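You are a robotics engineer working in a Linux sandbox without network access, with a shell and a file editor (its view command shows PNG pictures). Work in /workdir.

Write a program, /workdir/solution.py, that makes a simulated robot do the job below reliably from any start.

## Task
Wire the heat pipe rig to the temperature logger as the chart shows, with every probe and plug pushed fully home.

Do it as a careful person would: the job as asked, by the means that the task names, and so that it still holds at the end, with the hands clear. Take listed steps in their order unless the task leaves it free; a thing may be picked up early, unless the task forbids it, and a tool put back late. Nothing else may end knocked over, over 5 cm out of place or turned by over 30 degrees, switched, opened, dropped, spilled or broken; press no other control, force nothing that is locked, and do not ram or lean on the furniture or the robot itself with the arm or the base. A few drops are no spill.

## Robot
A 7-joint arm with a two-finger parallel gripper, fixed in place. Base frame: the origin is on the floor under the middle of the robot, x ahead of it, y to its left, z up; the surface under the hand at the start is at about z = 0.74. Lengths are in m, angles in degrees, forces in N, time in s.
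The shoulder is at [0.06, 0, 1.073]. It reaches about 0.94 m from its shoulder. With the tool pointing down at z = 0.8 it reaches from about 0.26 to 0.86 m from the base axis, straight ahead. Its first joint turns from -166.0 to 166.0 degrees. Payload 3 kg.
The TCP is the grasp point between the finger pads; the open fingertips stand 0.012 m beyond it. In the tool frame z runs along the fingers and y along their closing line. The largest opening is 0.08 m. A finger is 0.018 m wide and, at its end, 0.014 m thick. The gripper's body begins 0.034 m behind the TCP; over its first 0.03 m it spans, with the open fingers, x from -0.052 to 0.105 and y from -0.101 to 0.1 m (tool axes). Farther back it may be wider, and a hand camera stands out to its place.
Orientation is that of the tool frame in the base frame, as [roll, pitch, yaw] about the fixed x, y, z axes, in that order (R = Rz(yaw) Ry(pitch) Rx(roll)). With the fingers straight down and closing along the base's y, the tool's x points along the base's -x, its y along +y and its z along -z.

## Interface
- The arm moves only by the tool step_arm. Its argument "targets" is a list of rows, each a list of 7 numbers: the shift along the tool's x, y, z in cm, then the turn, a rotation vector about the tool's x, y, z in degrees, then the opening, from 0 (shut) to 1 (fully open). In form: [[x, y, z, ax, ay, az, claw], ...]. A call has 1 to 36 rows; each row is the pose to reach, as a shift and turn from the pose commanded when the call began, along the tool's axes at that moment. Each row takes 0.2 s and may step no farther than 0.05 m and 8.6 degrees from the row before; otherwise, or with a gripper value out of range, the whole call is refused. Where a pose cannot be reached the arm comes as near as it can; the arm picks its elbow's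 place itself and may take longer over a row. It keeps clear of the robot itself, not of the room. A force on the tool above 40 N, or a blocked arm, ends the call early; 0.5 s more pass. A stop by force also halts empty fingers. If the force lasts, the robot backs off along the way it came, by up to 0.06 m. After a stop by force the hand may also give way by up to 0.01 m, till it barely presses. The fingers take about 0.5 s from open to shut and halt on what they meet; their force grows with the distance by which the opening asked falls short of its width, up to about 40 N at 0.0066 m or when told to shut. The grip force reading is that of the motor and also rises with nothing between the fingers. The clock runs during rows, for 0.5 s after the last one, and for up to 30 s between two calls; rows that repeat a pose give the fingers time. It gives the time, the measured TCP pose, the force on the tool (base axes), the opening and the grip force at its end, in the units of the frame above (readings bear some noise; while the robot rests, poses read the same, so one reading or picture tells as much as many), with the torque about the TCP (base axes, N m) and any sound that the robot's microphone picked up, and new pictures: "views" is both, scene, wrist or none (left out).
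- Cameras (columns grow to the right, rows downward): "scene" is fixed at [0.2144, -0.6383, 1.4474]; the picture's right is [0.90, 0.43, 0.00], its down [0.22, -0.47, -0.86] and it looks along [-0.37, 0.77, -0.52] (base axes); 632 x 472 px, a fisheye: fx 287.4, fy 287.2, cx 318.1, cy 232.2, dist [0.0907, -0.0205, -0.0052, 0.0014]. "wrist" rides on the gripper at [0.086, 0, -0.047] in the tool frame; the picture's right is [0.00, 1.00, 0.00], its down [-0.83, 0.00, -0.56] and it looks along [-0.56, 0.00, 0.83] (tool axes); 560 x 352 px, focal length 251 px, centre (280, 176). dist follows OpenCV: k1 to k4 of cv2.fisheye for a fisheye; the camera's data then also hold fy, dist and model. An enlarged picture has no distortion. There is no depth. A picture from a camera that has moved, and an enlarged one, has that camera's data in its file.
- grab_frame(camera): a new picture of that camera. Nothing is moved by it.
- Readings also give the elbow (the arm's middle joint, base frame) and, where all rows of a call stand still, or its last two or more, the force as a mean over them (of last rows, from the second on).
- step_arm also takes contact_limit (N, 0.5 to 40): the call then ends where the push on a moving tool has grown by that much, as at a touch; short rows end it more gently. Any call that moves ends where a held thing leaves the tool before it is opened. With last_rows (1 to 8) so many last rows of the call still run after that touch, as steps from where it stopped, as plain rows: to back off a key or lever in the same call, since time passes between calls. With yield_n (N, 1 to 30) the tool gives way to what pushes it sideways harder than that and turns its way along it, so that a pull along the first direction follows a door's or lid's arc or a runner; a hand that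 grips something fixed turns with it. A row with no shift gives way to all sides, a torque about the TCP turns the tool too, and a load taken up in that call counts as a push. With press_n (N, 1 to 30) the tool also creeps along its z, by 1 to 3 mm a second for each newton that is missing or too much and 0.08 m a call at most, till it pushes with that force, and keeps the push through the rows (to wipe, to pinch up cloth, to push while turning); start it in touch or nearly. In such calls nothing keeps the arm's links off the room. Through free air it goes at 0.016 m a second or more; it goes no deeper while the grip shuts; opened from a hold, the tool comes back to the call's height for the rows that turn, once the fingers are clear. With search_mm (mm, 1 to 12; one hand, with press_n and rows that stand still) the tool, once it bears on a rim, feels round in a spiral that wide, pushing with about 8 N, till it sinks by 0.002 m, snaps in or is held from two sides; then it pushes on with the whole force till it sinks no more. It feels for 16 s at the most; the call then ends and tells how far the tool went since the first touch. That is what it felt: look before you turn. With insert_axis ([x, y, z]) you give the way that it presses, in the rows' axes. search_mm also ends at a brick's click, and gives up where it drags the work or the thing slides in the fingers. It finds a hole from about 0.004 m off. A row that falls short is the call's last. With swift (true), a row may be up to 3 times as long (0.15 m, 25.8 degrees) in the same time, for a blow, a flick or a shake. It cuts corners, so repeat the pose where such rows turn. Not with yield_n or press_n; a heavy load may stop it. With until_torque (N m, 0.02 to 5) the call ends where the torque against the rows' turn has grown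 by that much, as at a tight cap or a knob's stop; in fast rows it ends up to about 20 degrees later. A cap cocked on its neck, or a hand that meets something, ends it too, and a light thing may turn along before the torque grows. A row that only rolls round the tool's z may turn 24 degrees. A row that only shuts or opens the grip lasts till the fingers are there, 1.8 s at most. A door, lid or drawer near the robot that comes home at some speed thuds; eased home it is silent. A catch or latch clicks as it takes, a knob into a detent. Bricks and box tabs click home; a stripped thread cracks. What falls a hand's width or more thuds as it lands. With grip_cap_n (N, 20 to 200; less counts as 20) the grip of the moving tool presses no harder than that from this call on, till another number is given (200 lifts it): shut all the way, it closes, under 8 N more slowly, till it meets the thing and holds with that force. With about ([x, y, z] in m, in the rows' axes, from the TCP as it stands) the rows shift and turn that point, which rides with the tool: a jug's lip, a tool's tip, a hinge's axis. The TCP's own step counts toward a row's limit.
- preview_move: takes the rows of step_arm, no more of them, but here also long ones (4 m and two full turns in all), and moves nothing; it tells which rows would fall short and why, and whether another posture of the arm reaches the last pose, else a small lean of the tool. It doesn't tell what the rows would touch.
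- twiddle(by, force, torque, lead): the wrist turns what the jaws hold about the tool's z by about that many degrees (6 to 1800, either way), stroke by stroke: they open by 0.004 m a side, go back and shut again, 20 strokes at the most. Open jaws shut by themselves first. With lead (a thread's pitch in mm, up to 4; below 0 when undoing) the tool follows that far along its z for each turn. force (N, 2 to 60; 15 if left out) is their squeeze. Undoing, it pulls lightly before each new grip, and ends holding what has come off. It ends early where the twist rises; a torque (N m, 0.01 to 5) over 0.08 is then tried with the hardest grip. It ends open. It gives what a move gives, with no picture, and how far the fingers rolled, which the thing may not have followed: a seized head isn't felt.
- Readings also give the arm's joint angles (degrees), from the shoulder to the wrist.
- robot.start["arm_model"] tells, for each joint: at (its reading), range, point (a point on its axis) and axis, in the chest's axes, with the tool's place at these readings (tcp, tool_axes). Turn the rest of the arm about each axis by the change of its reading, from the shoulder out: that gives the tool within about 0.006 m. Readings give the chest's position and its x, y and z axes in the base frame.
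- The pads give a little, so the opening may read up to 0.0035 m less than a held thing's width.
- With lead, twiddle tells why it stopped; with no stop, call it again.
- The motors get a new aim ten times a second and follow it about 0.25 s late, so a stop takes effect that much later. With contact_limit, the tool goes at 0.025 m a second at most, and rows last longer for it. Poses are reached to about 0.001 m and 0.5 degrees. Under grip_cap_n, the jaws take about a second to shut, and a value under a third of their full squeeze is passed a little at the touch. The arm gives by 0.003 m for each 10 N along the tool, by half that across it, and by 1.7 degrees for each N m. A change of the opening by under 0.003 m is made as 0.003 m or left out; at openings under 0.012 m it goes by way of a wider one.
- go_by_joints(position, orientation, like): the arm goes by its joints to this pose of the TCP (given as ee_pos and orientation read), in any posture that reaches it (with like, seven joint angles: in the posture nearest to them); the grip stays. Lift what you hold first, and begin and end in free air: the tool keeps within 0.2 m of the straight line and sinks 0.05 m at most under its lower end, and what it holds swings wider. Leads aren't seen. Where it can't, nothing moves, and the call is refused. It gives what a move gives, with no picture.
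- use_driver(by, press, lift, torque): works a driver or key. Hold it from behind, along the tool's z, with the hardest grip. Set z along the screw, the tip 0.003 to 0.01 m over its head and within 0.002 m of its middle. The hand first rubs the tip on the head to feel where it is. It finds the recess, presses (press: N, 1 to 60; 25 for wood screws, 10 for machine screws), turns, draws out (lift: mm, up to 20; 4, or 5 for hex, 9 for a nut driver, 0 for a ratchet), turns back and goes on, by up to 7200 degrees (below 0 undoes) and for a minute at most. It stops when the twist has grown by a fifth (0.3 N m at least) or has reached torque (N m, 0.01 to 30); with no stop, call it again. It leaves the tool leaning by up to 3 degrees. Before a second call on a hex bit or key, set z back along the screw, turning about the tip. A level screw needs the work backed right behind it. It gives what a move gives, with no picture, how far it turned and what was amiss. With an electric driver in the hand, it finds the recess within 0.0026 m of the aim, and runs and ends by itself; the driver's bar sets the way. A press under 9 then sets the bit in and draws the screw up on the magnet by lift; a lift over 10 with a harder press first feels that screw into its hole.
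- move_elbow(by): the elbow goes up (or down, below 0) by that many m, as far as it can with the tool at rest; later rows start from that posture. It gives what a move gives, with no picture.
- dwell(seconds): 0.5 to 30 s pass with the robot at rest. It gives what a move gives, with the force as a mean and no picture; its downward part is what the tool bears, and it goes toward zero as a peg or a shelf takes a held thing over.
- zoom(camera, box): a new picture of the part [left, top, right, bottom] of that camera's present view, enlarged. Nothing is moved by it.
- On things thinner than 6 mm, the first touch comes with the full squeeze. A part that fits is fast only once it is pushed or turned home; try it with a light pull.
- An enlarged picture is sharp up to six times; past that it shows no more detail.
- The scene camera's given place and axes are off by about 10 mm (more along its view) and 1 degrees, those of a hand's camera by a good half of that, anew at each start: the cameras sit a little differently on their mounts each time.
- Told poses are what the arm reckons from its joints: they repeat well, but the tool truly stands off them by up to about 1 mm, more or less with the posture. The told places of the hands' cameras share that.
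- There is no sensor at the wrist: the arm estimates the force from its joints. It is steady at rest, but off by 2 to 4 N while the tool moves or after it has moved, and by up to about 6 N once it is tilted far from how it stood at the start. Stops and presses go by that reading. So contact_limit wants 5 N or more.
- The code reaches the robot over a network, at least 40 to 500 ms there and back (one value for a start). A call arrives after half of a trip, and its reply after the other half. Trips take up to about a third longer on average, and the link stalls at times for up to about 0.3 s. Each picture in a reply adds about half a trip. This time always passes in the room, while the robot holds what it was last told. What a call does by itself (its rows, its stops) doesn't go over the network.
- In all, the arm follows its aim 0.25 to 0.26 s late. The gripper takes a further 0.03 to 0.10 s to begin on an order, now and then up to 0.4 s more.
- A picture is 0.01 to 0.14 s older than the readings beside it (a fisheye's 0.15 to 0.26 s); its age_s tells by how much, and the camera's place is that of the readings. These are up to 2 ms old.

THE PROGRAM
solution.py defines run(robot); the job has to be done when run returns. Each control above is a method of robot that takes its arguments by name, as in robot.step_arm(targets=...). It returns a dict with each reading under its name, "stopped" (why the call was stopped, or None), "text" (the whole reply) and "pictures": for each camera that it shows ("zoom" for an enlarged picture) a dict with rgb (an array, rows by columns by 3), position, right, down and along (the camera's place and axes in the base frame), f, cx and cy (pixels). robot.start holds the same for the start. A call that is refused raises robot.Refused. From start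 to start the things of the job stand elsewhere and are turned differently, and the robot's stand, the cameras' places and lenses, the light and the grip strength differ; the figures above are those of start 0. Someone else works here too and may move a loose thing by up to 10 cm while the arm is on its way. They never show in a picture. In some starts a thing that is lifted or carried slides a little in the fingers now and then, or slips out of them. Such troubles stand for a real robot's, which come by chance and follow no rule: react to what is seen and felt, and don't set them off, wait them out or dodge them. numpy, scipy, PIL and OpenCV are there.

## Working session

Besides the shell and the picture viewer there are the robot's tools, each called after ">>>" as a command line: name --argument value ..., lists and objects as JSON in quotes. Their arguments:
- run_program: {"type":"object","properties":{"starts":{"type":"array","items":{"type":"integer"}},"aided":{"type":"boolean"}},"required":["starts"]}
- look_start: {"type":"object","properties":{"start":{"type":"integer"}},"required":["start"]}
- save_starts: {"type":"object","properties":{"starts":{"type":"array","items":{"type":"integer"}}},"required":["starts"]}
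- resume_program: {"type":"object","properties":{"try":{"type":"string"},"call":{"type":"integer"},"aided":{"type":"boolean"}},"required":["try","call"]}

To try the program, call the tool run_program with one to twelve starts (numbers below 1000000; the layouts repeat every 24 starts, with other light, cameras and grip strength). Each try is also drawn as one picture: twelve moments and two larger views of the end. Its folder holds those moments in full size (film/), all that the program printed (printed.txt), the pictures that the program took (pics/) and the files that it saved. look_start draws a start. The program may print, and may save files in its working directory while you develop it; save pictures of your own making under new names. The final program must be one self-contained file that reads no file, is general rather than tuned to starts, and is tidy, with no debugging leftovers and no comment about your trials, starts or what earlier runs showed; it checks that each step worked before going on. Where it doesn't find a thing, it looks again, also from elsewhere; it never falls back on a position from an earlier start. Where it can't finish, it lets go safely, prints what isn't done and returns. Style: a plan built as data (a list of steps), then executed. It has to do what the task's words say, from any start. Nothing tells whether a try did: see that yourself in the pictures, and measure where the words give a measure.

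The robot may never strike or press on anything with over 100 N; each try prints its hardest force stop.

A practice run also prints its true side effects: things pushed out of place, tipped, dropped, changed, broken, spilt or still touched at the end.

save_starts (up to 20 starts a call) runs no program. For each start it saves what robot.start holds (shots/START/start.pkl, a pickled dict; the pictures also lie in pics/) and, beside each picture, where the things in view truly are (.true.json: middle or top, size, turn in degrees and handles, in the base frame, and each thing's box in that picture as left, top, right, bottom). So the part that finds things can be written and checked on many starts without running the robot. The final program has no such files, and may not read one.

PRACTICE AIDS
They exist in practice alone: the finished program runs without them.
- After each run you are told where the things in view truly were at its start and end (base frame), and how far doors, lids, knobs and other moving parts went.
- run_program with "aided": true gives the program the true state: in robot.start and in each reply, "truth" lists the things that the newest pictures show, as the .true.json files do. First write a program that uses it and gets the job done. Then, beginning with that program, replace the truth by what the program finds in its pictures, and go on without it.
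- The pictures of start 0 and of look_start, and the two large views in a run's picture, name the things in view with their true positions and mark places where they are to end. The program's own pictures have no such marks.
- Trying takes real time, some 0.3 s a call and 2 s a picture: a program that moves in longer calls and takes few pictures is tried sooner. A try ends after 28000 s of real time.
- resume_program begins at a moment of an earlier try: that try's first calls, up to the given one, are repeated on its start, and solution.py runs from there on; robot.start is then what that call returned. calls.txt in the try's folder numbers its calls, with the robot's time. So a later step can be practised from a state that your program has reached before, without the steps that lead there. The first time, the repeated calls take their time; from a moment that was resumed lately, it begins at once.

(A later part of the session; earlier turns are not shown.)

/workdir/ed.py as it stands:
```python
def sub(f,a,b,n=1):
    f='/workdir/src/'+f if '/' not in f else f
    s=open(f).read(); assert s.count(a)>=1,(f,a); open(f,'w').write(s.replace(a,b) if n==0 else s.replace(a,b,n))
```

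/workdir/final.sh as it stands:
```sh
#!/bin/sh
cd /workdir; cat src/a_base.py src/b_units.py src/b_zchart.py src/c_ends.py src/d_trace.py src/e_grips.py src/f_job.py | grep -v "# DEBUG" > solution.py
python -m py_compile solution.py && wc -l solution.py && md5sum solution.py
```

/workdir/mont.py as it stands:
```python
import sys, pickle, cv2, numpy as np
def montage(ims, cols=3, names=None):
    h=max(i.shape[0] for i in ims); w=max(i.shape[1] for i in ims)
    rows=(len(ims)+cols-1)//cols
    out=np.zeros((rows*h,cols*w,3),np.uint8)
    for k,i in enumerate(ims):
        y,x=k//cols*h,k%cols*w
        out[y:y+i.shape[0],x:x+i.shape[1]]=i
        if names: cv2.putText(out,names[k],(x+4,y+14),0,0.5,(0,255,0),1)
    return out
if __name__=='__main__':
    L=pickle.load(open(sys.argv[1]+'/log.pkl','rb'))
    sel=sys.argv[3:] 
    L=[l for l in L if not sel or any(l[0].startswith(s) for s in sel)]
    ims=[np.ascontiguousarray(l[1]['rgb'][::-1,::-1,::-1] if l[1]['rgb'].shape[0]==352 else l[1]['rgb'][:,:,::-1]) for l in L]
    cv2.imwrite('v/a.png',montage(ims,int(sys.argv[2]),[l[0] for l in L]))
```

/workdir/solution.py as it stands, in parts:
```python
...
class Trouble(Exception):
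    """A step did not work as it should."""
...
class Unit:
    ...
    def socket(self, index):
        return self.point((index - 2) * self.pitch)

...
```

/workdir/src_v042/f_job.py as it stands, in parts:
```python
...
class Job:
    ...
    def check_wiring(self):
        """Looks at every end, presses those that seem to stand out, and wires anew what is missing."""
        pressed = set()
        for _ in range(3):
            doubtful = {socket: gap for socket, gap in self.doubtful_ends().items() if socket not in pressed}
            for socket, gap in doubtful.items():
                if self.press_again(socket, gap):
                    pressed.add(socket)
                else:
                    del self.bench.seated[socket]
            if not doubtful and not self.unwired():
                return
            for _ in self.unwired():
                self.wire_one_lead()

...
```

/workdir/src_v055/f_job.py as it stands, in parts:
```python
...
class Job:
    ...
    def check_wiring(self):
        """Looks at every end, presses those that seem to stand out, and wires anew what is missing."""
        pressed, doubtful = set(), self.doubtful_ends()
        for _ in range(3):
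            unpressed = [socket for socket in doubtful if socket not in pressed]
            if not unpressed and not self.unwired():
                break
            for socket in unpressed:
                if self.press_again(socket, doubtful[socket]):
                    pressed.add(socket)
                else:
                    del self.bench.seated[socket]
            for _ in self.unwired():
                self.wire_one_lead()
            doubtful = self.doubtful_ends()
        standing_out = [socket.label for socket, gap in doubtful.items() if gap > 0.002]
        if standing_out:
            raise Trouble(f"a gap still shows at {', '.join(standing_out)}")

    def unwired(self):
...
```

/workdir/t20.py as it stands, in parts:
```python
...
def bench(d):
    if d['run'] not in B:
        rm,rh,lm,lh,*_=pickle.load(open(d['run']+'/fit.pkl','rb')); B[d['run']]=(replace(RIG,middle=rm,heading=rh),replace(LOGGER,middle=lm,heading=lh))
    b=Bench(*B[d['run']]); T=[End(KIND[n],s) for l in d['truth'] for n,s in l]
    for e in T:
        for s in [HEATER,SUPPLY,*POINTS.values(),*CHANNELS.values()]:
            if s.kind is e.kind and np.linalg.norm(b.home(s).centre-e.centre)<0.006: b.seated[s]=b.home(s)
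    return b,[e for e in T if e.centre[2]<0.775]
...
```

```bash
cd /workdir && python - <<'E'
from ed import sub
sub('f_job.py','''        standing_out = [socket.label for socket, gap in doubtful.items() if gap > 0.002]
        if standing_out:
            raise Trouble(f"a gap still shows at {', '.join(standing_out)}")
''','''        for socket, gap in doubtful.items():
            if gap > 0.002:
                print(f"A gap of {gap * 1000:.0f} mm still shows at {socket.label}.")
                del self.bench.seated[socket]
''')
E
cat final.sh; ./final.sh; python -c "import solution; print([s.what for s in solution.PLAN])"
echo "--- long lines:"; awk 'length>120{print FILENAME": "FNR": "length}' solution.py
echo "--- leftovers:"; grep -n -i -E "debug|todo|pickle|open\(|imwrite|imread|truth|start [0-9]|trial|sleep" solution.py
echo "--- prints:"; grep -n "print(" solution.py | grep -v "_print(" | cut -c1-150
python -m pyflakes solution.py 2>&1 | head
python - <<'E'
import ast,re,collections
src=open('/workdir/solution.py').read(); t=ast.parse(src)
names=set()
for n in ast.walk(t):
    if isinstance(n,(ast.FunctionDef,ast.ClassDef)): names.add(n.name)
    elif isinstance(n,ast.Name) and isinstance(n.ctx,ast.Store): names.add(n.id)
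    elif isinstance(n,ast.Attribute) and isinstance(n.ctx,ast.Store): names.add(n.attr)
    elif isinstance(n,ast.arg): names.add(n.arg)
print('used once only:',[n for n in names if len(re.findall(r'\b'+re.escape(n)+r'\b',src))<2])
E
cat src/b_zchart.py; sed -n '/^def find_holes/,/^def adjust/p;/^def measure(/,/^# ---/p' solution.py
```

```text
#!/bin/sh
cd /workdir; cat src/a_base.py src/b_units.py src/b_zchart.py src/c_ends.py src/d_trace.py src/e_grips.py src/f_job.py | grep -v "# DEBUG" > solution.py
python -m py_compile solution.py && wc -l solution.py && md5sum solution.py
1789 solution.py
df0f829d31d2e343aea04b42559503bc  solution.py
['find the rig and the logger', 'read the chart', 'measure the sockets', 'clear the table under the sockets', 'wire the first lead', 'wire the second lead', 'wire the third lead', 'wire the fourth lead', 'wire the fifth lead', 'confirm that every end is home', 'take the hand away']
--- long lines:
--- leftovers:
--- prints:
1358:                print("The chart reads:", ", ".join(f"{a.label} to {b.label}" for a, b in self.chart.items()))
1598:            print(f"Trying again: {trouble}.")
1748:                print(f"A gap of {gap * 1000:.0f} mm still shows at {socket.label}.")
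1783:            print(f"Could not {step.what}: {trouble}.")
1785:                print("Not done: no lead is wired.")
1789:    print(f"Not done: {', '.join(missing)}." if missing else "All five leads are wired.")
python3.13: No module named pyflakes
used once only: []


# ---------------------------------------------------------------- the chart

GLYPHS = {"A": "..#.. .###. .#.#. .#.#. ##### #...# #...#", "1": ".##.. #.#.. ..#.. ..#.. ..#.. ..#.. #####",
          "B": "####. #...# #...# ####. #...# #...# ####.", "2": ".###. #...# ....# ...#. ..#.. .#... #####",
          "C": ".###. #...# #.... #.... #.... #...# .###.", "3": ".###. #...# ....# ..##. ....# #...# .###.",
          "D": "####. #...# #...# #...# #...# #...# ####.", "4": "...#. ..##. .#.#. #..#. ##### ...#. ...#."}


def chart_lines(sheet):
    """The ends of the chart's five coloured lines in an upright picture, from the top down; or None."""
    warmth = blur((sheet[..., 0] - sheet[..., 2]) / (sheet[..., 0] + 8), 0.8)
    thin = cv2.morphologyEx(warmth, cv2.MORPH_TOPHAT, np.ones((15, 1), np.uint8))
    _, labels, stats, _ = cv2.connectedComponentsWithStats((thin > 0.15).astype(np.uint8))
    lines = []
    for label in np.flatnonzero(stats[1:, cv2.CC_STAT_WIDTH] > 80) + 1:
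        y, x = np.nonzero(labels == label)
        line = np.polyfit(x, y, 1)
        if np.std(y - np.polyval(line, x)) < 3:
            lines.append([(end, np.polyval(line, end)) for end in (x.min(), x.max())])
    for five in itertools.combinations(sorted(lines, key=lambda line: line[0][1])[:12], 5):
        five = np.array(five, np.float32)
        evenly_spaced = np.abs(np.diff(five, 2, axis=0)).max() < 8
        if evenly_spaced and np.diff(five[:, 0, 1]).min() > 20:
            return five
    return None


def pattern(glyph):
    small = blur(cv2.resize(np.float32(glyph), (15, 21), interpolation=cv2.INTER_AREA), 1.2).ravel()
    return (small - small.mean()) / (np.linalg.norm(small - small.mean()) + 1e-6)


def last_glyph(cell):
    """The mask of the rightmost letter or digit in a grey picture; blank if there is none."""
    ink = cell < (np.median(cell) + np.percentile(cell, 2)) / 2
    _, labels, stats, _ = cv2.connectedComponentsWithStats(ink.astype(np.uint8))
    for label in np.argsort(-stats[1:, cv2.CC_STAT_LEFT]) + 1:
        x, y, width, height, _ = stats[label]
        if 0.4 * len(cell) < height < 0.95 * len(cell) and 0.3 * height < width < 1.5 * height:
            return labels[y:y + height, x:x + width] == label
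    return np.zeros((1, 1))


def read_column(cells, symbols):
    """The symbol that each picture ends with, each symbol once; or None if that is not clear."""
    known = [pattern([[dot == "#" for dot in row] for row in GLYPHS[symbol].split()]) for symbol in symbols]
    likeness = np.array([pattern(last_glyph(cell)) for cell in cells]) @ np.transpose(known)
    rows, picks = linear_sum_assignment(-likeness)
    return [symbols[pick] for pick in picks] if likeness[rows, picks].min() > 0.6 else None


def read_wiring(sheet):
    """{the rig's letter: the logger's channel} from the four rows under the heater's; or None."""
    lines = chart_lines(sheet)
    if lines is None:
        return None
    to_sheet, _ = cv2.findHomography(grid(np.arange(5.0), [0.0, 1.0])[:, [1, 0]], lines.reshape(-1, 2))

    def cell(row, left):        # in units of a line's length and of the lines' spacing
        places = np.meshgrid(left + np.linspace(0.04, 0.57, 180), row + np.linspace(-0.46, 0.32, 58))
        return sample(grey(sheet), cv2.perspectiveTransform(np.stack(places, -1), to_sheet))

    letters = read_column([cell(row, -0.6) for row in range(1, 5)], "ABCD")
    digits = read_column([cell(row, 1.0) for row in range(1, 5)], "1234")
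    return dict(zip(letters, digits)) if letters and digits else None
def find_holes(view, unit, slack):
    """{hole's index: pixel} for the unit's open holes; the unit may stand off by the slack."""
    step, near = 0.00025, 12
    along, up = span(unit.extent[0] + 3 * slack, step), span(2 * slack + 0.012, step)
    face = unit.point(along[None], 0, up[:, None])
    light = np.log(grey(sample(view.rgb, view.project(face))) + 10)
    radii = np.hypot(*np.meshgrid(span(0.005, step), span(0.005, step)))
    inner, rim = radii < 0.0018, (radii > 0.0026) & (radii < 0.004)
    response = cv2.filter2D(light, -1, (rim / rim.sum() - inner / inner.sum()).astype(np.float32))
    soft, ring = blur(light, 3), (np.abs(radii - 0.0047) < step / 2).astype(np.uint8)
    enclosed = cv2.erode(soft, ring) - soft         # tells holes from the strokes of letters
    shown = view.shows(face, 6)
    response, rough = response * shown, blur(np.clip(enclosed, 0, 0.3) * shown, 4)
    holes = np.array([[0, -place, 0] for place in unit.holes])

    def on_face(poses):
        rays = placed(poses[:, [0, 1, 3]], holes) + poses[:, None, 2:3] * UP - view.position
        inward = direction(unit.heading)
        points = view.position + rays * ((unit.middle - view.position) @ inward / (rays @ inward))[..., None]
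        return np.stack([unit.local(points)[0] - along[0], points[..., 2] - unit.middle[2] - up[0]], -1) / step

    fit, _ = best_fit(lambda poses: sample(rough, on_face(poses)).sum(1), [*unit.middle, unit.heading],
                      [(span(slack, 0.002),) * 3 + (span(150 * slack, 1.5),),
                       (span(0.002, 0.0005),) * 3 + (span(1, 0.5),)])
    found = {}
    for index, (column, row) in enumerate(np.round(on_face(fit[None])[0]).astype(int) - near):
        window = response[max(row, 0):row + 2 * near + 1, max(column, 0):column + 2 * near + 1]
        if window.shape != (2 * near + 1, 2 * near + 1) or window.max() < 0.15:
            continue
        weights = np.maximum(window - 0.5 * window.max(), 0)
        j, i = (np.indices(window.shape) * weights).sum((1, 2)) / weights.sum()
        if np.hypot(i - near, j - near) < near / 2:
            found[index] = view.project(unit.point(along[column] + i * step, 0, up[row] + j * step))
    return found


def adjust(units, sightings):
def measure(units, views, overview):
    """The units and the camera's mount as the close views show them, or None.

    The logger's holes give a first guess at the mount, with which the rig is placed anew in the overview.
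    """
    (rig, logger), mount, _ = adjust(units, [(view, k, find_holes(view, units[k], 0.036)) for view, k in views if k])
    units = [spot_rig(overview.remounted(mount), logger) or rig, logger]
    for slack in (0.016, 0.006, 0.002):
        sightings = [(view, k, find_holes(view.remounted(mount), units[k], slack)) for view, k in views]
        units, mount, error = adjust(units, sightings)
    for index, unit in enumerate(units):
        seen = [found for _, k, found in sightings if k == index and len(found) >= 4]
        if len(seen) < 2 or len(set().union(*seen)) < len(unit.holes):
            return None
    return (units, mount) if error < 0.0008 else None


# ---------------------------------------------------------------- the chart
```

>>> run_program --starts '[127,128,129,130,131,132]'

```text
start 127: the program ran to its end; ended at 510 s after 331 calls; force stops 0; side effects: none; picture: runs/056_start127/film.png
truly, at the start (base frame, m): heater lead middle [0.609, 0.342, 0.743]; red plug middle [0.799, 0.165, 0.748], turned -133.0 degrees; thermocouple lead middle [0.456, 0.336, 0.743]; yellow plug middle [0.674, 0.191, 0.748], turned -124.0 degrees; thermocouple lead middle [0.49, 0.26, 0.743]; yellow plug middle [0.677, 0.076, 0.748], turned -135.0 degrees; thermocouple lead middle [0.51, 0.174, 0.743]; steel probe middle [0.317, 0.352, 0.748], turned 47.0 degrees; yellow plug middle [0.702, -0.003, 0.748], turned -133.0 degrees; thermocouple lead middle [0.435, 0.185, 0.743]; yellow plug middle [0.621, 0.001, 0.748], turned -135.0 degrees
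truly, at the end (base frame, m): heater lead middle [0.476, 0.376, 0.756]; red plug middle [0.421, 0.569, 0.782], turned -45.0 degrees; red plug middle [0.672, 0.318, 0.782], turned -45.0 degrees; thermocouple lead middle [0.54, 0.331, 0.76]; steel probe middle [0.461, 0.532, 0.782], turned -45.0 degrees; yellow plug middle [0.744, 0.249, 0.782], turned -45.0 degrees; thermocouple lead middle [0.543, 0.309, 0.756]; steel probe middle [0.5, 0.493, 0.782], turned -45.0 degrees; yellow plug middle [0.708, 0.284, 0.782], turned -45.0 degrees; thermocouple lead middle [0.614, 0.253, 0.763]; steel probe middle [0.539, 0.454, 0.782], turned -45.0 degrees; yellow plug middle [0.815, 0.178, 0.782], turned -45.0 degrees; thermocouple lead middle [0.594, 0.227, 0.758]; steel probe middle [0.578, 0.415, 0.782], turned -45.0 degrees; yellow plug middle [0.779, 0.213, 0.782], turned -45.0 degrees
The chart reads: HEATER to SUPPLY, A to CH 2, B to CH 1, C to CH 4, D to CH 3
All five leads are wired.

start 128: the program ran to its end; ended at 630 s after 395 calls; force stops 0; side effects: none; picture: runs/056_start128/film.png
truly, at the start (base frame, m): heater lead middle [0.566, 0.401, 0.743]; red plug middle [0.382, 0.585, 0.748], turned 46.0 degrees; red plug middle [0.734, 0.204, 0.748], turned -143.0 degrees; thermocouple lead middle [0.603, 0.225, 0.743]; steel probe middle [0.413, 0.405, 0.748], turned 47.0 degrees; yellow plug middle [0.794, 0.046, 0.748], turned -133.0 degrees; thermocouple lead middle [0.656, 0.242, 0.743]; steel probe middle [0.485, 0.44, 0.748], turned 39.0 degrees; yellow plug middle [0.843, 0.057, 0.748], turned -137.0 degrees; thermocouple lead middle [0.575, 0.156, 0.743]; steel probe middle [0.382, 0.333, 0.748], turned 47.0 degrees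; yellow plug middle [0.767, -0.022, 0.748], turned -133.0 degrees; thermocouple lead middle [0.496, 0.123, 0.743]; steel probe middle [0.322, 0.319, 0.748], turned 42.0 degrees; yellow plug middle [0.67, -0.073, 0.748], turned -138.0 degrees
truly, at the end (base frame, m): heater lead middle [0.512, 0.335, 0.758]; red plug middle [0.456, 0.533, 0.782], turned -44.0 degrees; red plug middle [0.707, 0.283, 0.782], turned -45.0 degrees; thermocouple lead middle [0.563, 0.278, 0.757]; steel probe middle [0.535, 0.457, 0.782], turned -45.0 degrees; yellow plug middle [0.744, 0.249, 0.782], turned -45.0 degrees; thermocouple lead middle [0.582, 0.3, 0.756]; steel probe middle [0.496, 0.496, 0.782], turned -45.0 degrees; yellow plug middle [0.779, 0.214, 0.782], turned -45.0 degrees; thermocouple lead middle [0.648, 0.218, 0.765]; steel probe middle [0.574, 0.419, 0.782], turned -45.0 degrees; yellow plug middle [0.85, 0.143, 0.782], turned -46.0 degrees; thermocouple lead middle [0.629, 0.192, 0.759]; steel probe middle [0.613, 0.38, 0.782], turned -45.0 degrees; yellow plug middle [0.815, 0.178, 0.782], turned -45.0 degrees
The chart reads: HEATER to SUPPLY, A to CH 2, B to CH 1, C to CH 4, D to CH 3
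All five leads are wired.

start 129: the program ran to its end; ended at 680 s after 424 calls; force stops 0; side effects: none; picture: runs/056_start129/film.png
truly, at the start (base frame, m): heater lead middle [0.703, -0.172, 0.743]; red plug middle [0.72, 0.085, 0.748], turned -14.0 degrees; red plug middle [0.688, -0.43, 0.748], turned 171.0 degrees; thermocouple lead middle [0.718, -0.239, 0.743]; steel probe middle [0.734, 0.022, 0.748], turned -7.0 degrees; yellow plug middle [0.704, -0.501, 0.748], turned 170.0 degrees; thermocouple lead middle [0.676, -0.098, 0.744]; steel probe middle [0.623, 0.159, 0.748], turned 12.0 degrees; yellow plug middle [0.744, -0.35, 0.748], turned -160.0 degrees; thermocouple lead middle [0.546, -0.162, 0.743]; steel probe middle [0.542, 0.1, 0.748], turned 1.0 degrees; yellow plug middle [0.55, -0.424, 0.748], turned -179.0 degrees; thermocouple lead middle [0.469, -0.211, 0.743]; steel probe middle [0.475, 0.05, 0.748], turned -1.0 degrees; yellow plug middle [0.464, -0.473, 0.748], turned 179.0 degrees
truly, at the end (base frame, m): heater lead middle [0.659, -0.075, 0.756]; red plug middle [0.75, 0.105, 0.782], turned -90.0 degrees; red plug middle [0.749, -0.25, 0.782], turned -90.0 degrees; thermocouple lead middle [0.655, -0.174, 0.756]; steel probe middle [0.752, -0.005, 0.782], turned -90.0 degrees; yellow plug middle [0.752, -0.3, 0.782], turned -90.0 degrees; thermocouple lead middle [0.668, -0.145, 0.759]; steel probe middle [0.752, 0.05, 0.782], turned -90.0 degrees; yellow plug middle [0.752, -0.35, 0.782], turned -90.0 degrees; thermocouple lead middle [0.664, -0.254, 0.764]; steel probe middle [0.752, -0.06, 0.782], turned -90.0 degrees; yellow plug middle [0.752, -0.45, 0.782], turned -90.0 degrees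; thermocouple lead middle [0.631, -0.259, 0.758]; steel probe middle [0.752, -0.115, 0.782], turned -90.0 degrees; yellow plug middle [0.752, -0.4, 0.782], turned -90.0 degrees
The chart reads: HEATER to SUPPLY, A to CH 2, B to CH 1, C to CH 4, D to CH 3
All five leads are wired.

start 130: the program ran to its end; ended at 794 s after 372 calls; force stops 1, the hardest at 47 N; side effects: none; picture: runs/056_start130/film.png
truly, at the start (base frame, m): heater lead middle [0.545, 0.418, 0.743]; red plug middle [0.726, 0.232, 0.748], turned -136.0 degrees; thermocouple lead middle [0.479, 0.302, 0.743]; steel probe middle [0.267, 0.45, 0.748], turned 50.0 degrees; yellow plug middle [0.694, 0.157, 0.748], turned -130.0 degrees; thermocouple lead middle [0.43, 0.224, 0.743]; steel probe middle [0.239, 0.405, 0.748], turned 47.0 degrees; yellow plug middle [0.624, 0.048, 0.748], turned -132.0 degrees; thermocouple lead middle [0.546, 0.211, 0.744]; steel probe middle [0.395, 0.419, 0.748], turned 43.0 degrees; yellow plug middle [0.724, 0.03, 0.748], turned -136.0 degrees; thermocouple lead middle [0.477, 0.159, 0.743]; steel probe middle [0.284, 0.336, 0.748], turned 48.0 degrees; yellow plug middle [0.672, -0.017, 0.748], turned -132.0 degrees
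truly, at the end (base frame, m): heater lead middle [0.508, 0.34, 0.755]; red plug middle [0.456, 0.534, 0.782], turned -44.0 degrees; red plug middle [0.707, 0.283, 0.782], turned -45.0 degrees; thermocouple lead middle [0.59, 0.331, 0.779]; steel probe middle [0.496, 0.496, 0.782], turned -45.0 degrees; yellow plug middle [0.778, 0.214, 0.782], turned -47.0 degrees; thermocouple lead middle [0.648, 0.223, 0.762]; steel probe middle [0.574, 0.419, 0.782], turned -45.0 degrees; yellow plug middle [0.85, 0.143, 0.782], turned -45.0 degrees; thermocouple lead middle [0.572, 0.258, 0.759]; steel probe middle [0.535, 0.457, 0.782], turned -45.0 degrees; yellow plug middle [0.744, 0.249, 0.782], turned -45.0 degrees; thermocouple lead middle [0.619, 0.217, 0.759]; steel probe middle [0.613, 0.38, 0.782], turned -45.0 degrees; yellow plug middle [0.815, 0.178, 0.782], turned -45.0 degrees
The chart reads: HEATER to SUPPLY, A to CH 2, B to CH 1, C to CH 4, D to CH 3
All five leads are wired.

start 131: the program ran to its end; ended at 697 s after 440 calls; force stops 1, the hardest at 42 N; side effects: none; picture: runs/056_start131/film.png
truly, at the start (base frame, m): heater lead middle [0.287, 0.605, 0.743]; red plug middle [0.029, 0.637, 0.748], turned 83.0 degrees; red plug middle [0.544, 0.574, 0.748], turned -97.0 degrees; thermocouple lead middle [0.382, 0.637, 0.743]; steel probe middle [0.12, 0.636, 0.748], turned 90.0 degrees; yellow plug middle [0.644, 0.639, 0.748], turned -90.0 degrees; thermocouple lead middle [0.232, 0.505, 0.743]; steel probe middle [-0.029, 0.522, 0.748], turned 86.0 degrees; yellow plug middle [0.494, 0.489, 0.748], turned -94.0 degrees; thermocouple lead middle [0.287, 0.44, 0.743]; steel probe middle [0.025, 0.445, 0.748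], turned 89.0 degrees; yellow plug middle [0.548, 0.434, 0.748], turned -91.0 degrees; thermocouple lead middle [0.197, 0.367, 0.743]; steel probe middle [-0.065, 0.369, 0.748], turned 89.0 degrees; yellow plug middle [0.459, 0.364, 0.748], turned -91.0 degrees
truly, at the end (base frame, m): heater lead middle [0.187, 0.559, 0.757]; red plug middle [-0.005, 0.65, 0.782], turned 0.0 degrees; red plug middle [0.35, 0.65, 0.782], turned 0.0 degrees; thermocouple lead middle [0.274, 0.558, 0.755]; steel probe middle [0.105, 0.652, 0.782], turned 0.0 degrees; yellow plug middle [0.4, 0.652, 0.782], turned 0.0 degrees; thermocouple lead middle [0.244, 0.57, 0.758]; steel probe middle [0.05, 0.652, 0.782], turned 0.0 degrees; yellow plug middle [0.45, 0.652, 0.782], turned -1.0 degrees; thermocouple lead middle [0.356, 0.562, 0.764]; steel probe middle [0.16, 0.652, 0.782], turned 0.0 degrees; yellow plug middle [0.55, 0.652, 0.782], turned 0.0 degrees; thermocouple lead middle [0.359, 0.53, 0.758]; steel probe middle [0.215, 0.652, 0.782], turned 0.0 degrees; yellow plug middle [0.5, 0.652, 0.782], turned 0.0 degrees
The chart reads: HEATER to SUPPLY, A to CH 2, B to CH 1, C to CH 4, D to CH 3
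All five leads are wired.

start 132: the program ran to its end; ended at 738 s after 403 calls; force stops 0; side effects: none; picture: runs/056_start132/film.png
truly, at the start (base frame, m): heater lead middle [0.62, -0.204, 0.744]; red plug middle [0.597, 0.054, 0.748], turned 1.0 degrees; red plug middle [0.633, -0.462, 0.748], turned -177.0 degrees; thermocouple lead middle [0.59, -0.16, 0.743]; steel probe middle [0.647, 0.096, 0.748], turned -8.0 degrees; yellow plug middle [0.533, -0.415, 0.748], turned 169.0 degrees; thermocouple lead middle [0.583, -0.355, 0.744]; steel probe middle [0.557, -0.097, 0.748], turned -1.0 degrees; thermocouple lead middle [0.5, -0.265, 0.743]; steel probe middle [0.532, -0.005, 0.748], turned -7.0 degrees; thermocouple lead middle [0.393, -0.295, 0.743]; steel probe middle [0.4, -0.033, 0.748], turned -2.0 degrees
truly, at the end (base frame, m): heater lead middle [0.551, -0.171, 0.76]; red plug middle [0.65, 0.005, 0.782], turned -90.0 degrees; red plug middle [0.65, -0.35, 0.782], turned -90.0 degrees; thermocouple lead middle [0.538, -0.252, 0.755]; steel probe middle [0.652, -0.105, 0.782], turned -90.0 degrees; yellow plug middle [0.652, -0.4, 0.782], turned -90.0 degrees; thermocouple lead middle [0.573, -0.25, 0.756]; steel probe middle [0.652, -0.05, 0.782], turned -89.0 degrees; yellow plug middle [0.652, -0.45, 0.782], turned -90.0 degrees; thermocouple lead middle [0.564, -0.351, 0.765]; steel probe middle [0.652, -0.16, 0.782], turned -90.0 degrees; yellow plug middle [0.652, -0.55, 0.782], turned -90.0 degrees; thermocouple lead middle [0.531, -0.359, 0.758]; steel probe middle [0.652, -0.215, 0.782], turned -90.0 degrees; yellow plug middle [0.652, -0.5, 0.782], turned -90.0 degrees
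The chart reads: HEATER to SUPPLY, A to CH 2, B to CH 1, C to CH 4, D to CH 3
Trying again: the arm was held up (stopped in row 5: the held thing left the tool; the commanded pose is now the measured one).
Trying again: the arm was held up (stopped in row 4: the held thing left the tool; the commanded pose is now the measured one).
All five leads are wired.
```

```bash
cd /workdir && md5sum solution.py && python - <<'E'
import glob,cv2,numpy as np
from mont import montage
fs=sorted(glob.glob('runs/056_start130/pics/*_zoom.png'),key=lambda f:int(f.split('/')[-1].split('_')[0]))[-10:]
ims=[np.ascontiguousarray(cv2.imread(f)[::-1,::-1]) for f in fs]
last=sorted(glob.glob('runs/056_start130/film/*'))
print(last[-4:])
for f in last[-2:]: ims.append(cv2.resize(cv2.imread(f),(560,352)))
cv2.imwrite('v/a.png',montage(ims,3))
E
```

```text
df0f829d31d2e343aea04b42559503bc  solution.py
['runs/056_start130/film/08_391s.png', 'runs/056_start130/film/09_498s.png', 'runs/056_start130/film/10_699s.png', 'runs/056_start130/film/11_794s.png']
```

View /workdir/v/a.png

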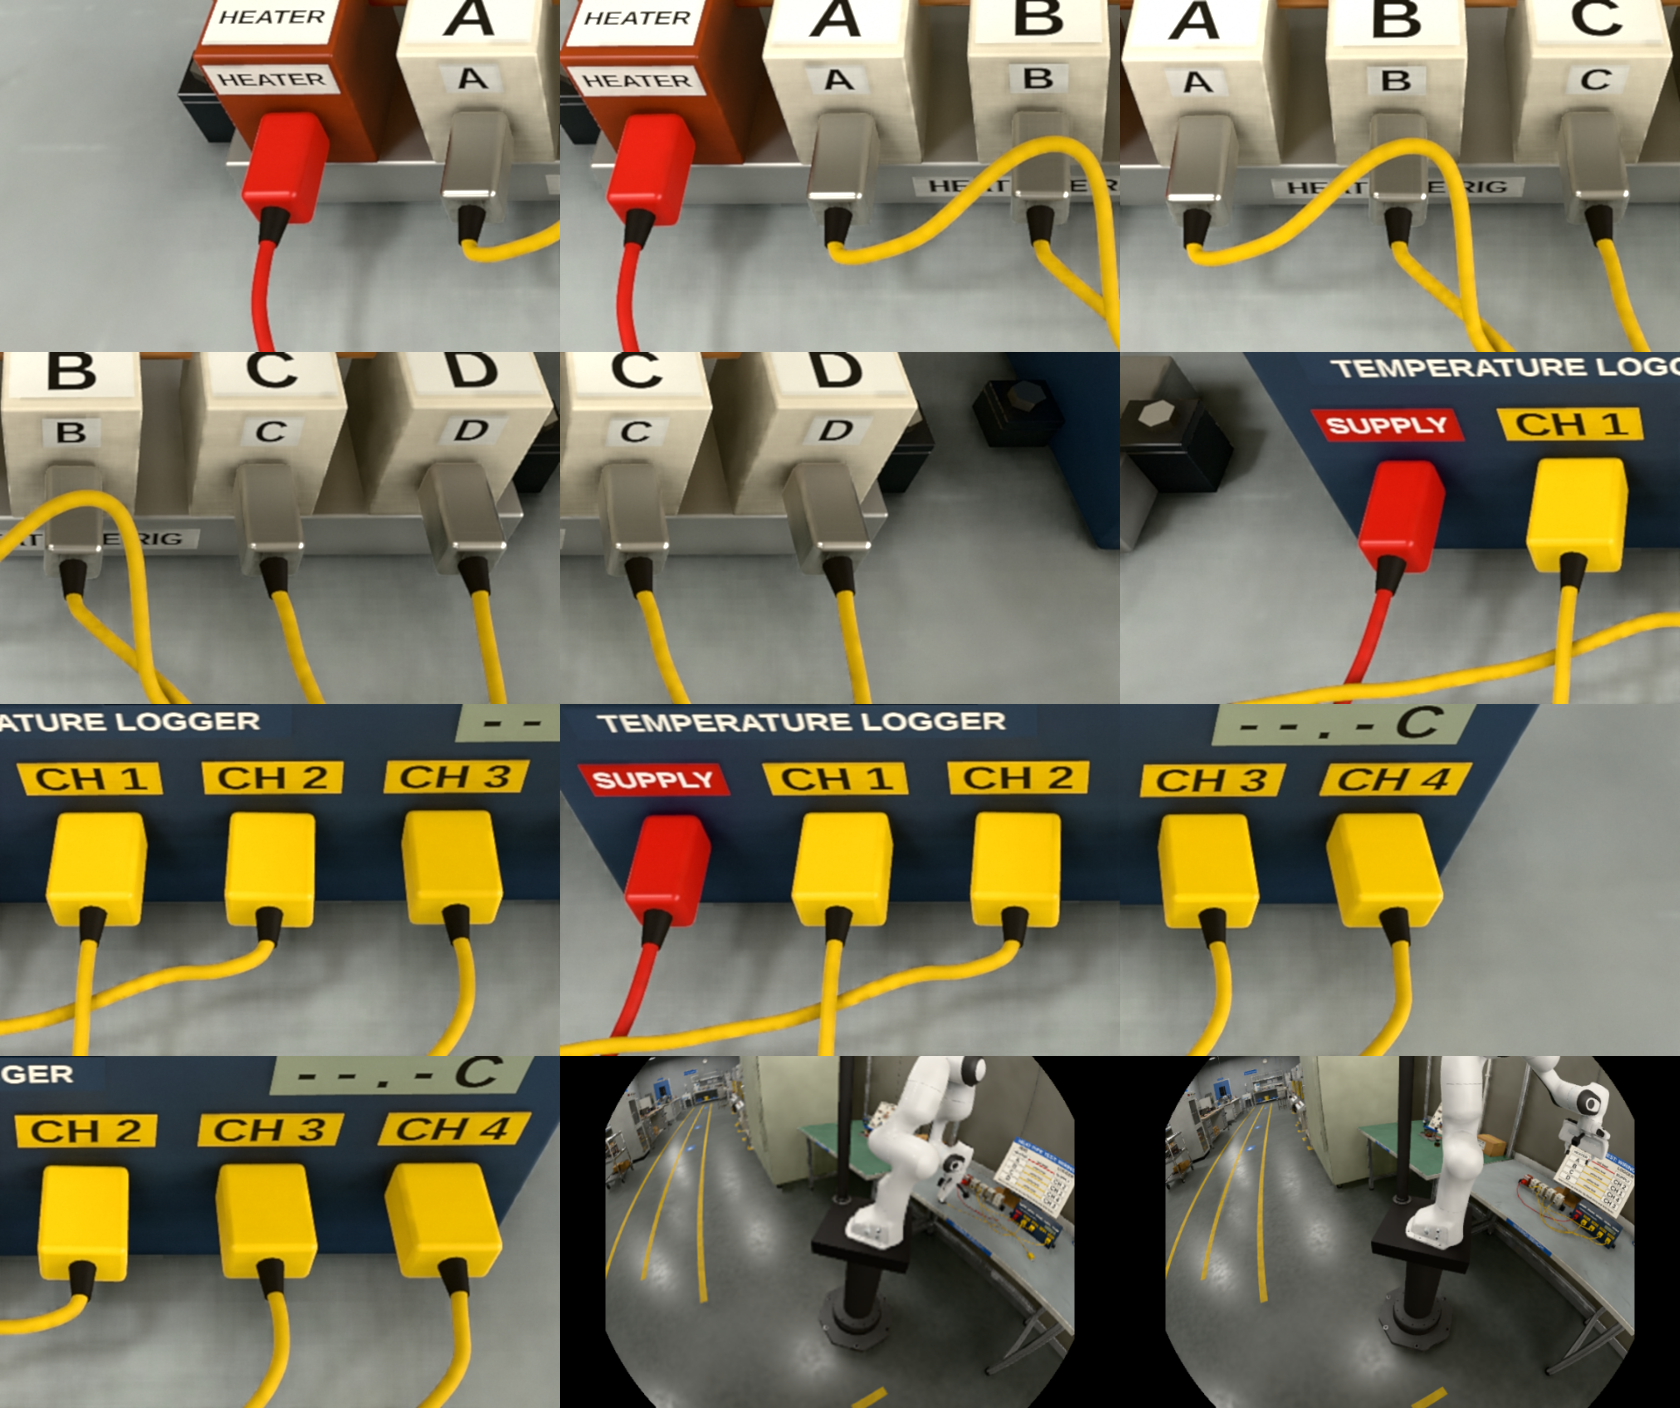

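```bash
cd /workdir && md5sum solution.py && wc -l solution.py && ls
```

```text
df0f829d31d2e343aea04b42559503bc  solution.py
1789 solution.py
__pycache__
build.sh
cal
cl.py
devlib.py
dv.py
ed.py
exp.py
exp1.py
exp2.py
exp3.py
exp4.py
exp5.py
exp6.py
exp7.py
exp8.py
exp9.py
expbody.py
final.sh
gp.py
gw.pkl
gw.py
il.py
ins.py
lf.py
lg.py
mkexp.py
mkheld.py
mkpush.py
mont.py
pics
pt.pkl
pt.py
pt2.py
rect.py
rm.py
runs
shots
slides.py
solution.py
src
src_v012
src_v016
src_v026
src_v027
src_v039
src_v042
src_v046
src_v049
src_v050
src_v055
start0
sv.py
t1.py
t10.py
t11.py
t12.py
t13.py
t14.py
t15.py
t16.py
t17.py
t18.py
t19.py
t2.py
t20.py
t21.py
t22.py
t23.py
t24.py
t25.py
t26.py
t27.py
t28.py
t29.py
t3.py
t30.py
t31.py
t32.py
t33.py
t4.py
t40.py
t41.py
t42.py
t43.py
t44.py
t45.py
t5.py
t6.py
t7.py
t8.py
t9.py
tri.py
v
```

>>> run_program --starts '[133,134,135,136,137,138]'

```text
start 133: the program ran to its end; ended at 629 s after 366 calls; force stops 0; side effects: none; picture: runs/057_start133/film.png
truly, at the start (base frame, m): heater lead middle [0.665, 0.218, 0.744]; red plug middle [0.47, 0.386, 0.748], turned 48.0 degrees; red plug middle [0.873, 0.064, 0.748], turned -127.0 degrees; thermocouple lead middle [0.61, 0.283, 0.743]; steel probe middle [0.453, 0.492, 0.748], turned 38.0 degrees; yellow plug middle [0.777, 0.088, 0.748], turned -126.0 degrees; thermocouple lead middle [0.703, 0.149, 0.745]; steel probe middle [0.565, 0.371, 0.748], turned 28.0 degrees; yellow plug middle [0.849, -0.068, 0.748], turned -147.0 degrees; thermocouple lead middle [0.599, 0.103, 0.744]; steel probe middle [0.417, 0.289, 0.748], turned 43.0 degrees; yellow plug middle [0.775, -0.09, 0.748], turned -137.0 degrees; thermocouple lead middle [0.546, 0.16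, 0.743]; steel probe middle [0.392, 0.36, 0.748], turned 53.0 degrees; yellow plug middle [0.699, -0.046, 0.748], turned -141.0 degrees
truly, at the end (base frame, m): heater lead middle [0.58, 0.272, 0.757]; red plug middle [0.526, 0.463, 0.782], turned -44.0 degrees; red plug middle [0.777, 0.212, 0.782], turned -46.0 degrees; thermocouple lead middle [0.649, 0.225, 0.758]; steel probe middle [0.567, 0.426, 0.782], turned -44.0 degrees; yellow plug middle [0.85, 0.143, 0.782], turned -45.0 degrees; thermocouple lead middle [0.642, 0.214, 0.756]; steel probe middle [0.606, 0.387, 0.782], turned -45.0 degrees; yellow plug middle [0.815, 0.178, 0.782], turned -45.0 degrees; thermocouple lead middle [0.693, 0.149, 0.757]; steel probe middle [0.684, 0.309, 0.782], turned -45.0 degrees; yellow plug middle [0.885, 0.108, 0.782], turned -45.0 degrees; thermocouple lead middle [0.719, 0.147, 0.759]; steel probe middle [0.645, 0.348, 0.782], turned -45.0 degrees; yellow plug middle [0.921, 0.072, 0.782], turned -45.0 degrees
The chart reads: HEATER to SUPPLY, A to CH 2, B to CH 1, C to CH 4, D to CH 3
All five leads are wired.

start 134: the program ran to its end; ended at 492 s after 321 calls; force stops 0; side effects: none; picture: runs/057_start134/film.png
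truly, at the start (base frame, m): heater lead middle [0.575, 0.299, 0.743]; red plug middle [0.373, 0.458, 0.748], turned 52.0 degrees; red plug middle [0.777, 0.139, 0.748], turned -130.0 degrees; thermocouple lead middle [0.578, 0.319, 0.744]; steel probe middle [0.398, 0.504, 0.748], turned 55.0 degrees; yellow plug middle [0.734, 0.112, 0.75], turned -138.0 degrees; thermocouple lead middle [0.653, 0.164, 0.743]; steel probe middle [0.443, 0.321, 0.748], turned 53.0 degrees; yellow plug middle [0.864, 0.008, 0.748], turned -127.0 degrees; thermocouple lead middle [0.53, 0.152, 0.743]; steel probe middle [0.339, 0.331, 0.748], turned 47.0 degrees; yellow plug middle [0.721, -0.027, 0.748], turned -133.0 degrees; thermocouple lead middle [0.502, 0.123, 0.743]; steel probe middle [0.313, 0.304, 0.748], turned 46.0 degrees; yellow plug middle [0.691, -0.059, 0.748], turned -134.0 degrees
truly, at the end (base frame, m): heater lead middle [0.564, 0.299, 0.757]; red plug middle [0.491, 0.498, 0.782], turned -45.0 degrees; red plug middle [0.742, 0.247, 0.782], turned -45.0 degrees; thermocouple lead middle [0.614, 0.267, 0.757]; steel probe middle [0.532, 0.461, 0.782], turned -45.0 degrees; yellow plug middle [0.815, 0.178, 0.782], turned -45.0 degrees; thermocouple lead middle [0.596, 0.234, 0.756]; steel probe middle [0.57, 0.422, 0.782], turned -45.0 degrees; yellow plug middle [0.779, 0.213, 0.782], turned -45.0 degrees; thermocouple lead middle [0.684, 0.182, 0.764]; steel probe middle [0.61, 0.383, 0.782], turned -45.0 degrees; yellow plug middle [0.885, 0.107, 0.782], turned -45.0 degrees; thermocouple lead middle [0.664, 0.157, 0.758]; steel probe middle [0.648, 0.344, 0.782], turned -45.0 degrees; yellow plug middle [0.85, 0.143, 0.782], turned -45.0 degrees
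The chart reads: HEATER to SUPPLY, A to CH 2, B to CH 1, C to CH 4, D to CH 3
Trying again: the fingers met something beside the steel probe.
All five leads are wired.

start 135: the program ran to its end; ended at 655 s after 410 calls; force stops 0; side effects: none; picture: runs/057_start135/film.png
truly, at the start (base frame, m): heater lead middle [0.543, 0.218, 0.743]; red plug middle [0.385, 0.425, 0.748], turned 36.0 degrees; red plug middle [0.695, 0.009, 0.748], turned -151.0 degrees; thermocouple lead middle [0.658, 0.226, 0.743]; steel probe middle [0.476, 0.414, 0.748], turned 44.0 degrees; yellow plug middle [0.841, 0.038, 0.748], turned -136.0 degrees; thermocouple lead middle [0.453, 0.282, 0.743]; steel probe middle [0.282, 0.48, 0.748], turned 41.0 degrees; yellow plug middle [0.624, 0.084, 0.748], turned -139.0 degrees; thermocouple lead middle [0.384, 0.192, 0.744]; steel probe middle [0.197, 0.375, 0.748], turned 47.0 degrees; yellow plug middle [0.592, 0.04, 0.748], turned -113.0 degrees; thermocouple lead middle [0.488, 0.129, 0.743]; steel probe middle [0.351, 0.35, 0.748], turned 19.0 degrees; yellow plug middle [0.665, -0.062, 0.748], turned -131.0 degrees
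truly, at the end (base frame, m): heater lead middle [0.476, 0.3, 0.755]; red plug middle [0.421, 0.498, 0.782], turned -45.0 degrees; red plug middle [0.671, 0.247, 0.781], turned -46.0 degrees; thermocouple lead middle [0.551, 0.266, 0.756]; steel probe middle [0.461, 0.461, 0.782], turned -45.0 degrees; yellow plug middle [0.744, 0.178, 0.782], turned -45.0 degrees; thermocouple lead middle [0.533, 0.236, 0.756]; steel probe middle [0.5, 0.422, 0.782], turned -45.0 degrees; yellow plug middle [0.708, 0.214, 0.782], turned -45.0 degrees; thermocouple lead middle [0.584, 0.197, 0.761]; steel probe middle [0.578, 0.344, 0.782], turned -45.0 degrees; yellow plug middle [0.779, 0.143, 0.782], turned -45.0 degrees; thermocouple lead middle [0.614, 0.183, 0.762]; steel probe middle [0.539, 0.383, 0.782], turned -44.0 degrees; yellow plug middle [0.815, 0.107, 0.782], turned -45.0 degrees
The chart reads: HEATER to SUPPLY, A to CH 2, B to CH 1, C to CH 4, D to CH 3
Trying again: there is no free place for the red plug.
Trying again: the fingers met something beside the cable.
All five leads are wired.

start 136: the program ran to its end; ended at 688 s after 347 calls; force stops 0; side effects: none; picture: runs/057_start136/film.png
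truly, at the start (base frame, m): heater lead middle [0.685, 0.342, 0.743]; red plug middle [0.5, 0.524, 0.748], turned 45.0 degrees; red plug middle [0.87, 0.159, 0.748], turned -135.0 degrees; thermocouple lead middle [0.554, 0.371, 0.743]; steel probe middle [0.374, 0.561, 0.748], turned 43.0 degrees; yellow plug middle [0.735, 0.181, 0.748], turned -137.0 degrees; thermocouple lead middle [0.648, 0.221, 0.743]; steel probe middle [0.443, 0.384, 0.748], turned 52.0 degrees; yellow plug middle [0.854, 0.059, 0.748], turned -128.0 degrees; thermocouple lead middle [0.443, 0.257, 0.743]; steel probe middle [0.257, 0.422, 0.748], turned 26.0 degrees; yellow plug middle [0.664, 0.129, 0.748], turned -137.0 degrees; thermocouple lead middle [0.492, 0.239, 0.744]; steel probe middle [0.341, 0.451, 0.748], turned 37.0 degrees; yellow plug middle [0.655, 0.037, 0.748], turned -139.0 degrees
truly, at the end (base frame, m): heater lead middle [0.546, 0.375, 0.757]; red plug middle [0.491, 0.569, 0.782], turned -45.0 degrees; red plug middle [0.742, 0.318, 0.783], turned -46.0 degrees; thermocouple lead middle [0.617, 0.335, 0.756]; steel probe middle [0.532, 0.532, 0.782], turned -44.0 degrees; yellow plug middle [0.815, 0.249, 0.782], turned -45.0 degrees; thermocouple lead middle [0.594, 0.306, 0.756]; steel probe middle [0.57, 0.493, 0.782], turned -45.0 degrees; yellow plug middle [0.779, 0.285, 0.782], turned -45.0 degrees; thermocouple lead middle [0.684, 0.252, 0.764]; steel probe middle [0.609, 0.454, 0.782], turned -44.0 degrees; yellow plug middle [0.885, 0.179, 0.782], turned -45.0 degrees; thermocouple lead middle [0.658, 0.239, 0.757]; steel probe middle [0.648, 0.415, 0.782], turned -45.0 degrees; yellow plug middle [0.85, 0.214, 0.782], turned -45.0 degrees
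The chart reads: HEATER to SUPPLY, A to CH 2, B to CH 1, C to CH 4, D to CH 3
All five leads are wired.

start 137: the program ran to its end; ended at 499 s after 326 calls; force stops 0; side effects: none; picture: runs/057_start137/film.png
truly, at the start (base frame, m): heater lead middle [0.483, 0.316, 0.744]; red plug middle [0.309, 0.509, 0.748], turned 39.0 degrees; red plug middle [0.671, 0.137, 0.748], turned -130.0 degrees; thermocouple lead middle [0.546, 0.352, 0.743]; steel probe middle [0.381, 0.556, 0.748], turned 39.0 degrees; yellow plug middle [0.71, 0.148, 0.748], turned -141.0 degrees; thermocouple lead middle [0.559, 0.242, 0.743]; steel probe middle [0.383, 0.436, 0.748], turned 42.0 degrees; yellow plug middle [0.736, 0.049, 0.748], turned -138.0 degrees; thermocouple lead middle [0.419, 0.261, 0.744]; steel probe middle [0.214, 0.424, 0.748], turned 47.0 degrees; yellow plug middle [0.62, 0.093, 0.748], turned -137.0 degrees; thermocouple lead middle [0.425, 0.256, 0.743]; steel probe middle [0.269, 0.464, 0.748], turned 37.0 degrees; yellow plug middle [0.585, 0.051, 0.748], turned -139.0 degrees
truly, at the end (base frame, m): heater lead middle [0.51, 0.34, 0.756]; red plug middle [0.456, 0.534, 0.782], turned -45.0 degrees; red plug middle [0.707, 0.283, 0.782], turned -45.0 degrees; thermocouple lead middle [0.581, 0.3, 0.756]; steel probe middle [0.496, 0.497, 0.782], turned -45.0 degrees; yellow plug middle [0.779, 0.214, 0.782], turned -45.0 degrees; thermocouple lead middle [0.561, 0.269, 0.756]; steel probe middle [0.535, 0.458, 0.782], turned -45.0 degrees; yellow plug middle [0.744, 0.249, 0.782], turned -45.0 degrees; thermocouple lead middle [0.649, 0.222, 0.765]; steel probe middle [0.574, 0.419, 0.782], turned -45.0 degrees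; yellow plug middle [0.85, 0.143, 0.782], turned -45.0 degrees; thermocouple lead middle [0.629, 0.192, 0.758]; steel probe middle [0.613, 0.38, 0.782], turned -45.0 degrees; yellow plug middle [0.815, 0.178, 0.782], turned -45.0 degrees
The chart reads: HEATER to SUPPLY, A to CH 2, B to CH 1, C to CH 4, D to CH 3
All five leads are wired.

start 138: the program ran to its end; ended at 646 s after 406 calls; force stops 0; side effects: none; picture: runs/057_start138/film.png
truly, at the start (base frame, m): heater lead middle [0.592, 0.305, 0.743]; red plug middle [0.404, 0.484, 0.748], turned 46.0 degrees; red plug middle [0.78, 0.126, 0.748], turned -134.0 degrees; thermocouple lead middle [0.603, 0.365, 0.743]; steel probe middle [0.422, 0.555, 0.748], turned 44.0 degrees; yellow plug middle [0.784, 0.175, 0.748], turned -136.0 degrees; thermocouple lead middle [0.473, 0.303, 0.743]; steel probe middle [0.305, 0.504, 0.748], turned 40.0 degrees; yellow plug middle [0.641, 0.102, 0.748], turned -140.0 degrees; thermocouple lead middle [0.576, 0.226, 0.743]; steel probe middle [0.41, 0.427, 0.748], turned 32.0 degrees; yellow plug middle [0.761, 0.04, 0.748], turned -135.0 degrees; thermocouple lead middle [0.577, 0.101, 0.743]; steel probe middle [0.362, 0.25, 0.748], turned 55.0 degrees; yellow plug middle [0.792, -0.048, 0.748], turned -125.0 degrees
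truly, at the end (base frame, m): heater lead middle [0.509, 0.337, 0.758]; red plug middle [0.456, 0.533, 0.782], turned -45.0 degrees; red plug middle [0.707, 0.282, 0.781], turned -45.0 degrees; thermocouple lead middle [0.649, 0.22, 0.762]; steel probe middle [0.574, 0.418, 0.782], turned -45.0 degrees; yellow plug middle [0.85, 0.143, 0.782], turned -45.0 degrees; thermocouple lead middle [0.559, 0.273, 0.755]; steel probe middle [0.535, 0.457, 0.782], turned -45.0 degrees; yellow plug middle [0.744, 0.249, 0.782], turned -45.0 degrees; thermocouple lead middle [0.581, 0.298, 0.757]; steel probe middle [0.496, 0.496, 0.782], turned -45.0 degrees; yellow plug middle [0.779, 0.213, 0.782], turned -45.0 degrees; thermocouple lead middle [0.629, 0.192, 0.758]; steel probe middle [0.613, 0.38, 0.782], turned -45.0 degrees; yellow plug middle [0.814, 0.178, 0.782], turned -45.0 degrees
The chart reads: HEATER to SUPPLY, A to CH 2, B to CH 1, C to CH 4, D to CH 3
Trying again: the arm was held up (stopped in row 5: the held thing left the tool; the commanded pose is now the measured one).
Trying again: the red plug did not go home in SUPPLY.
All five leads are wired.
```

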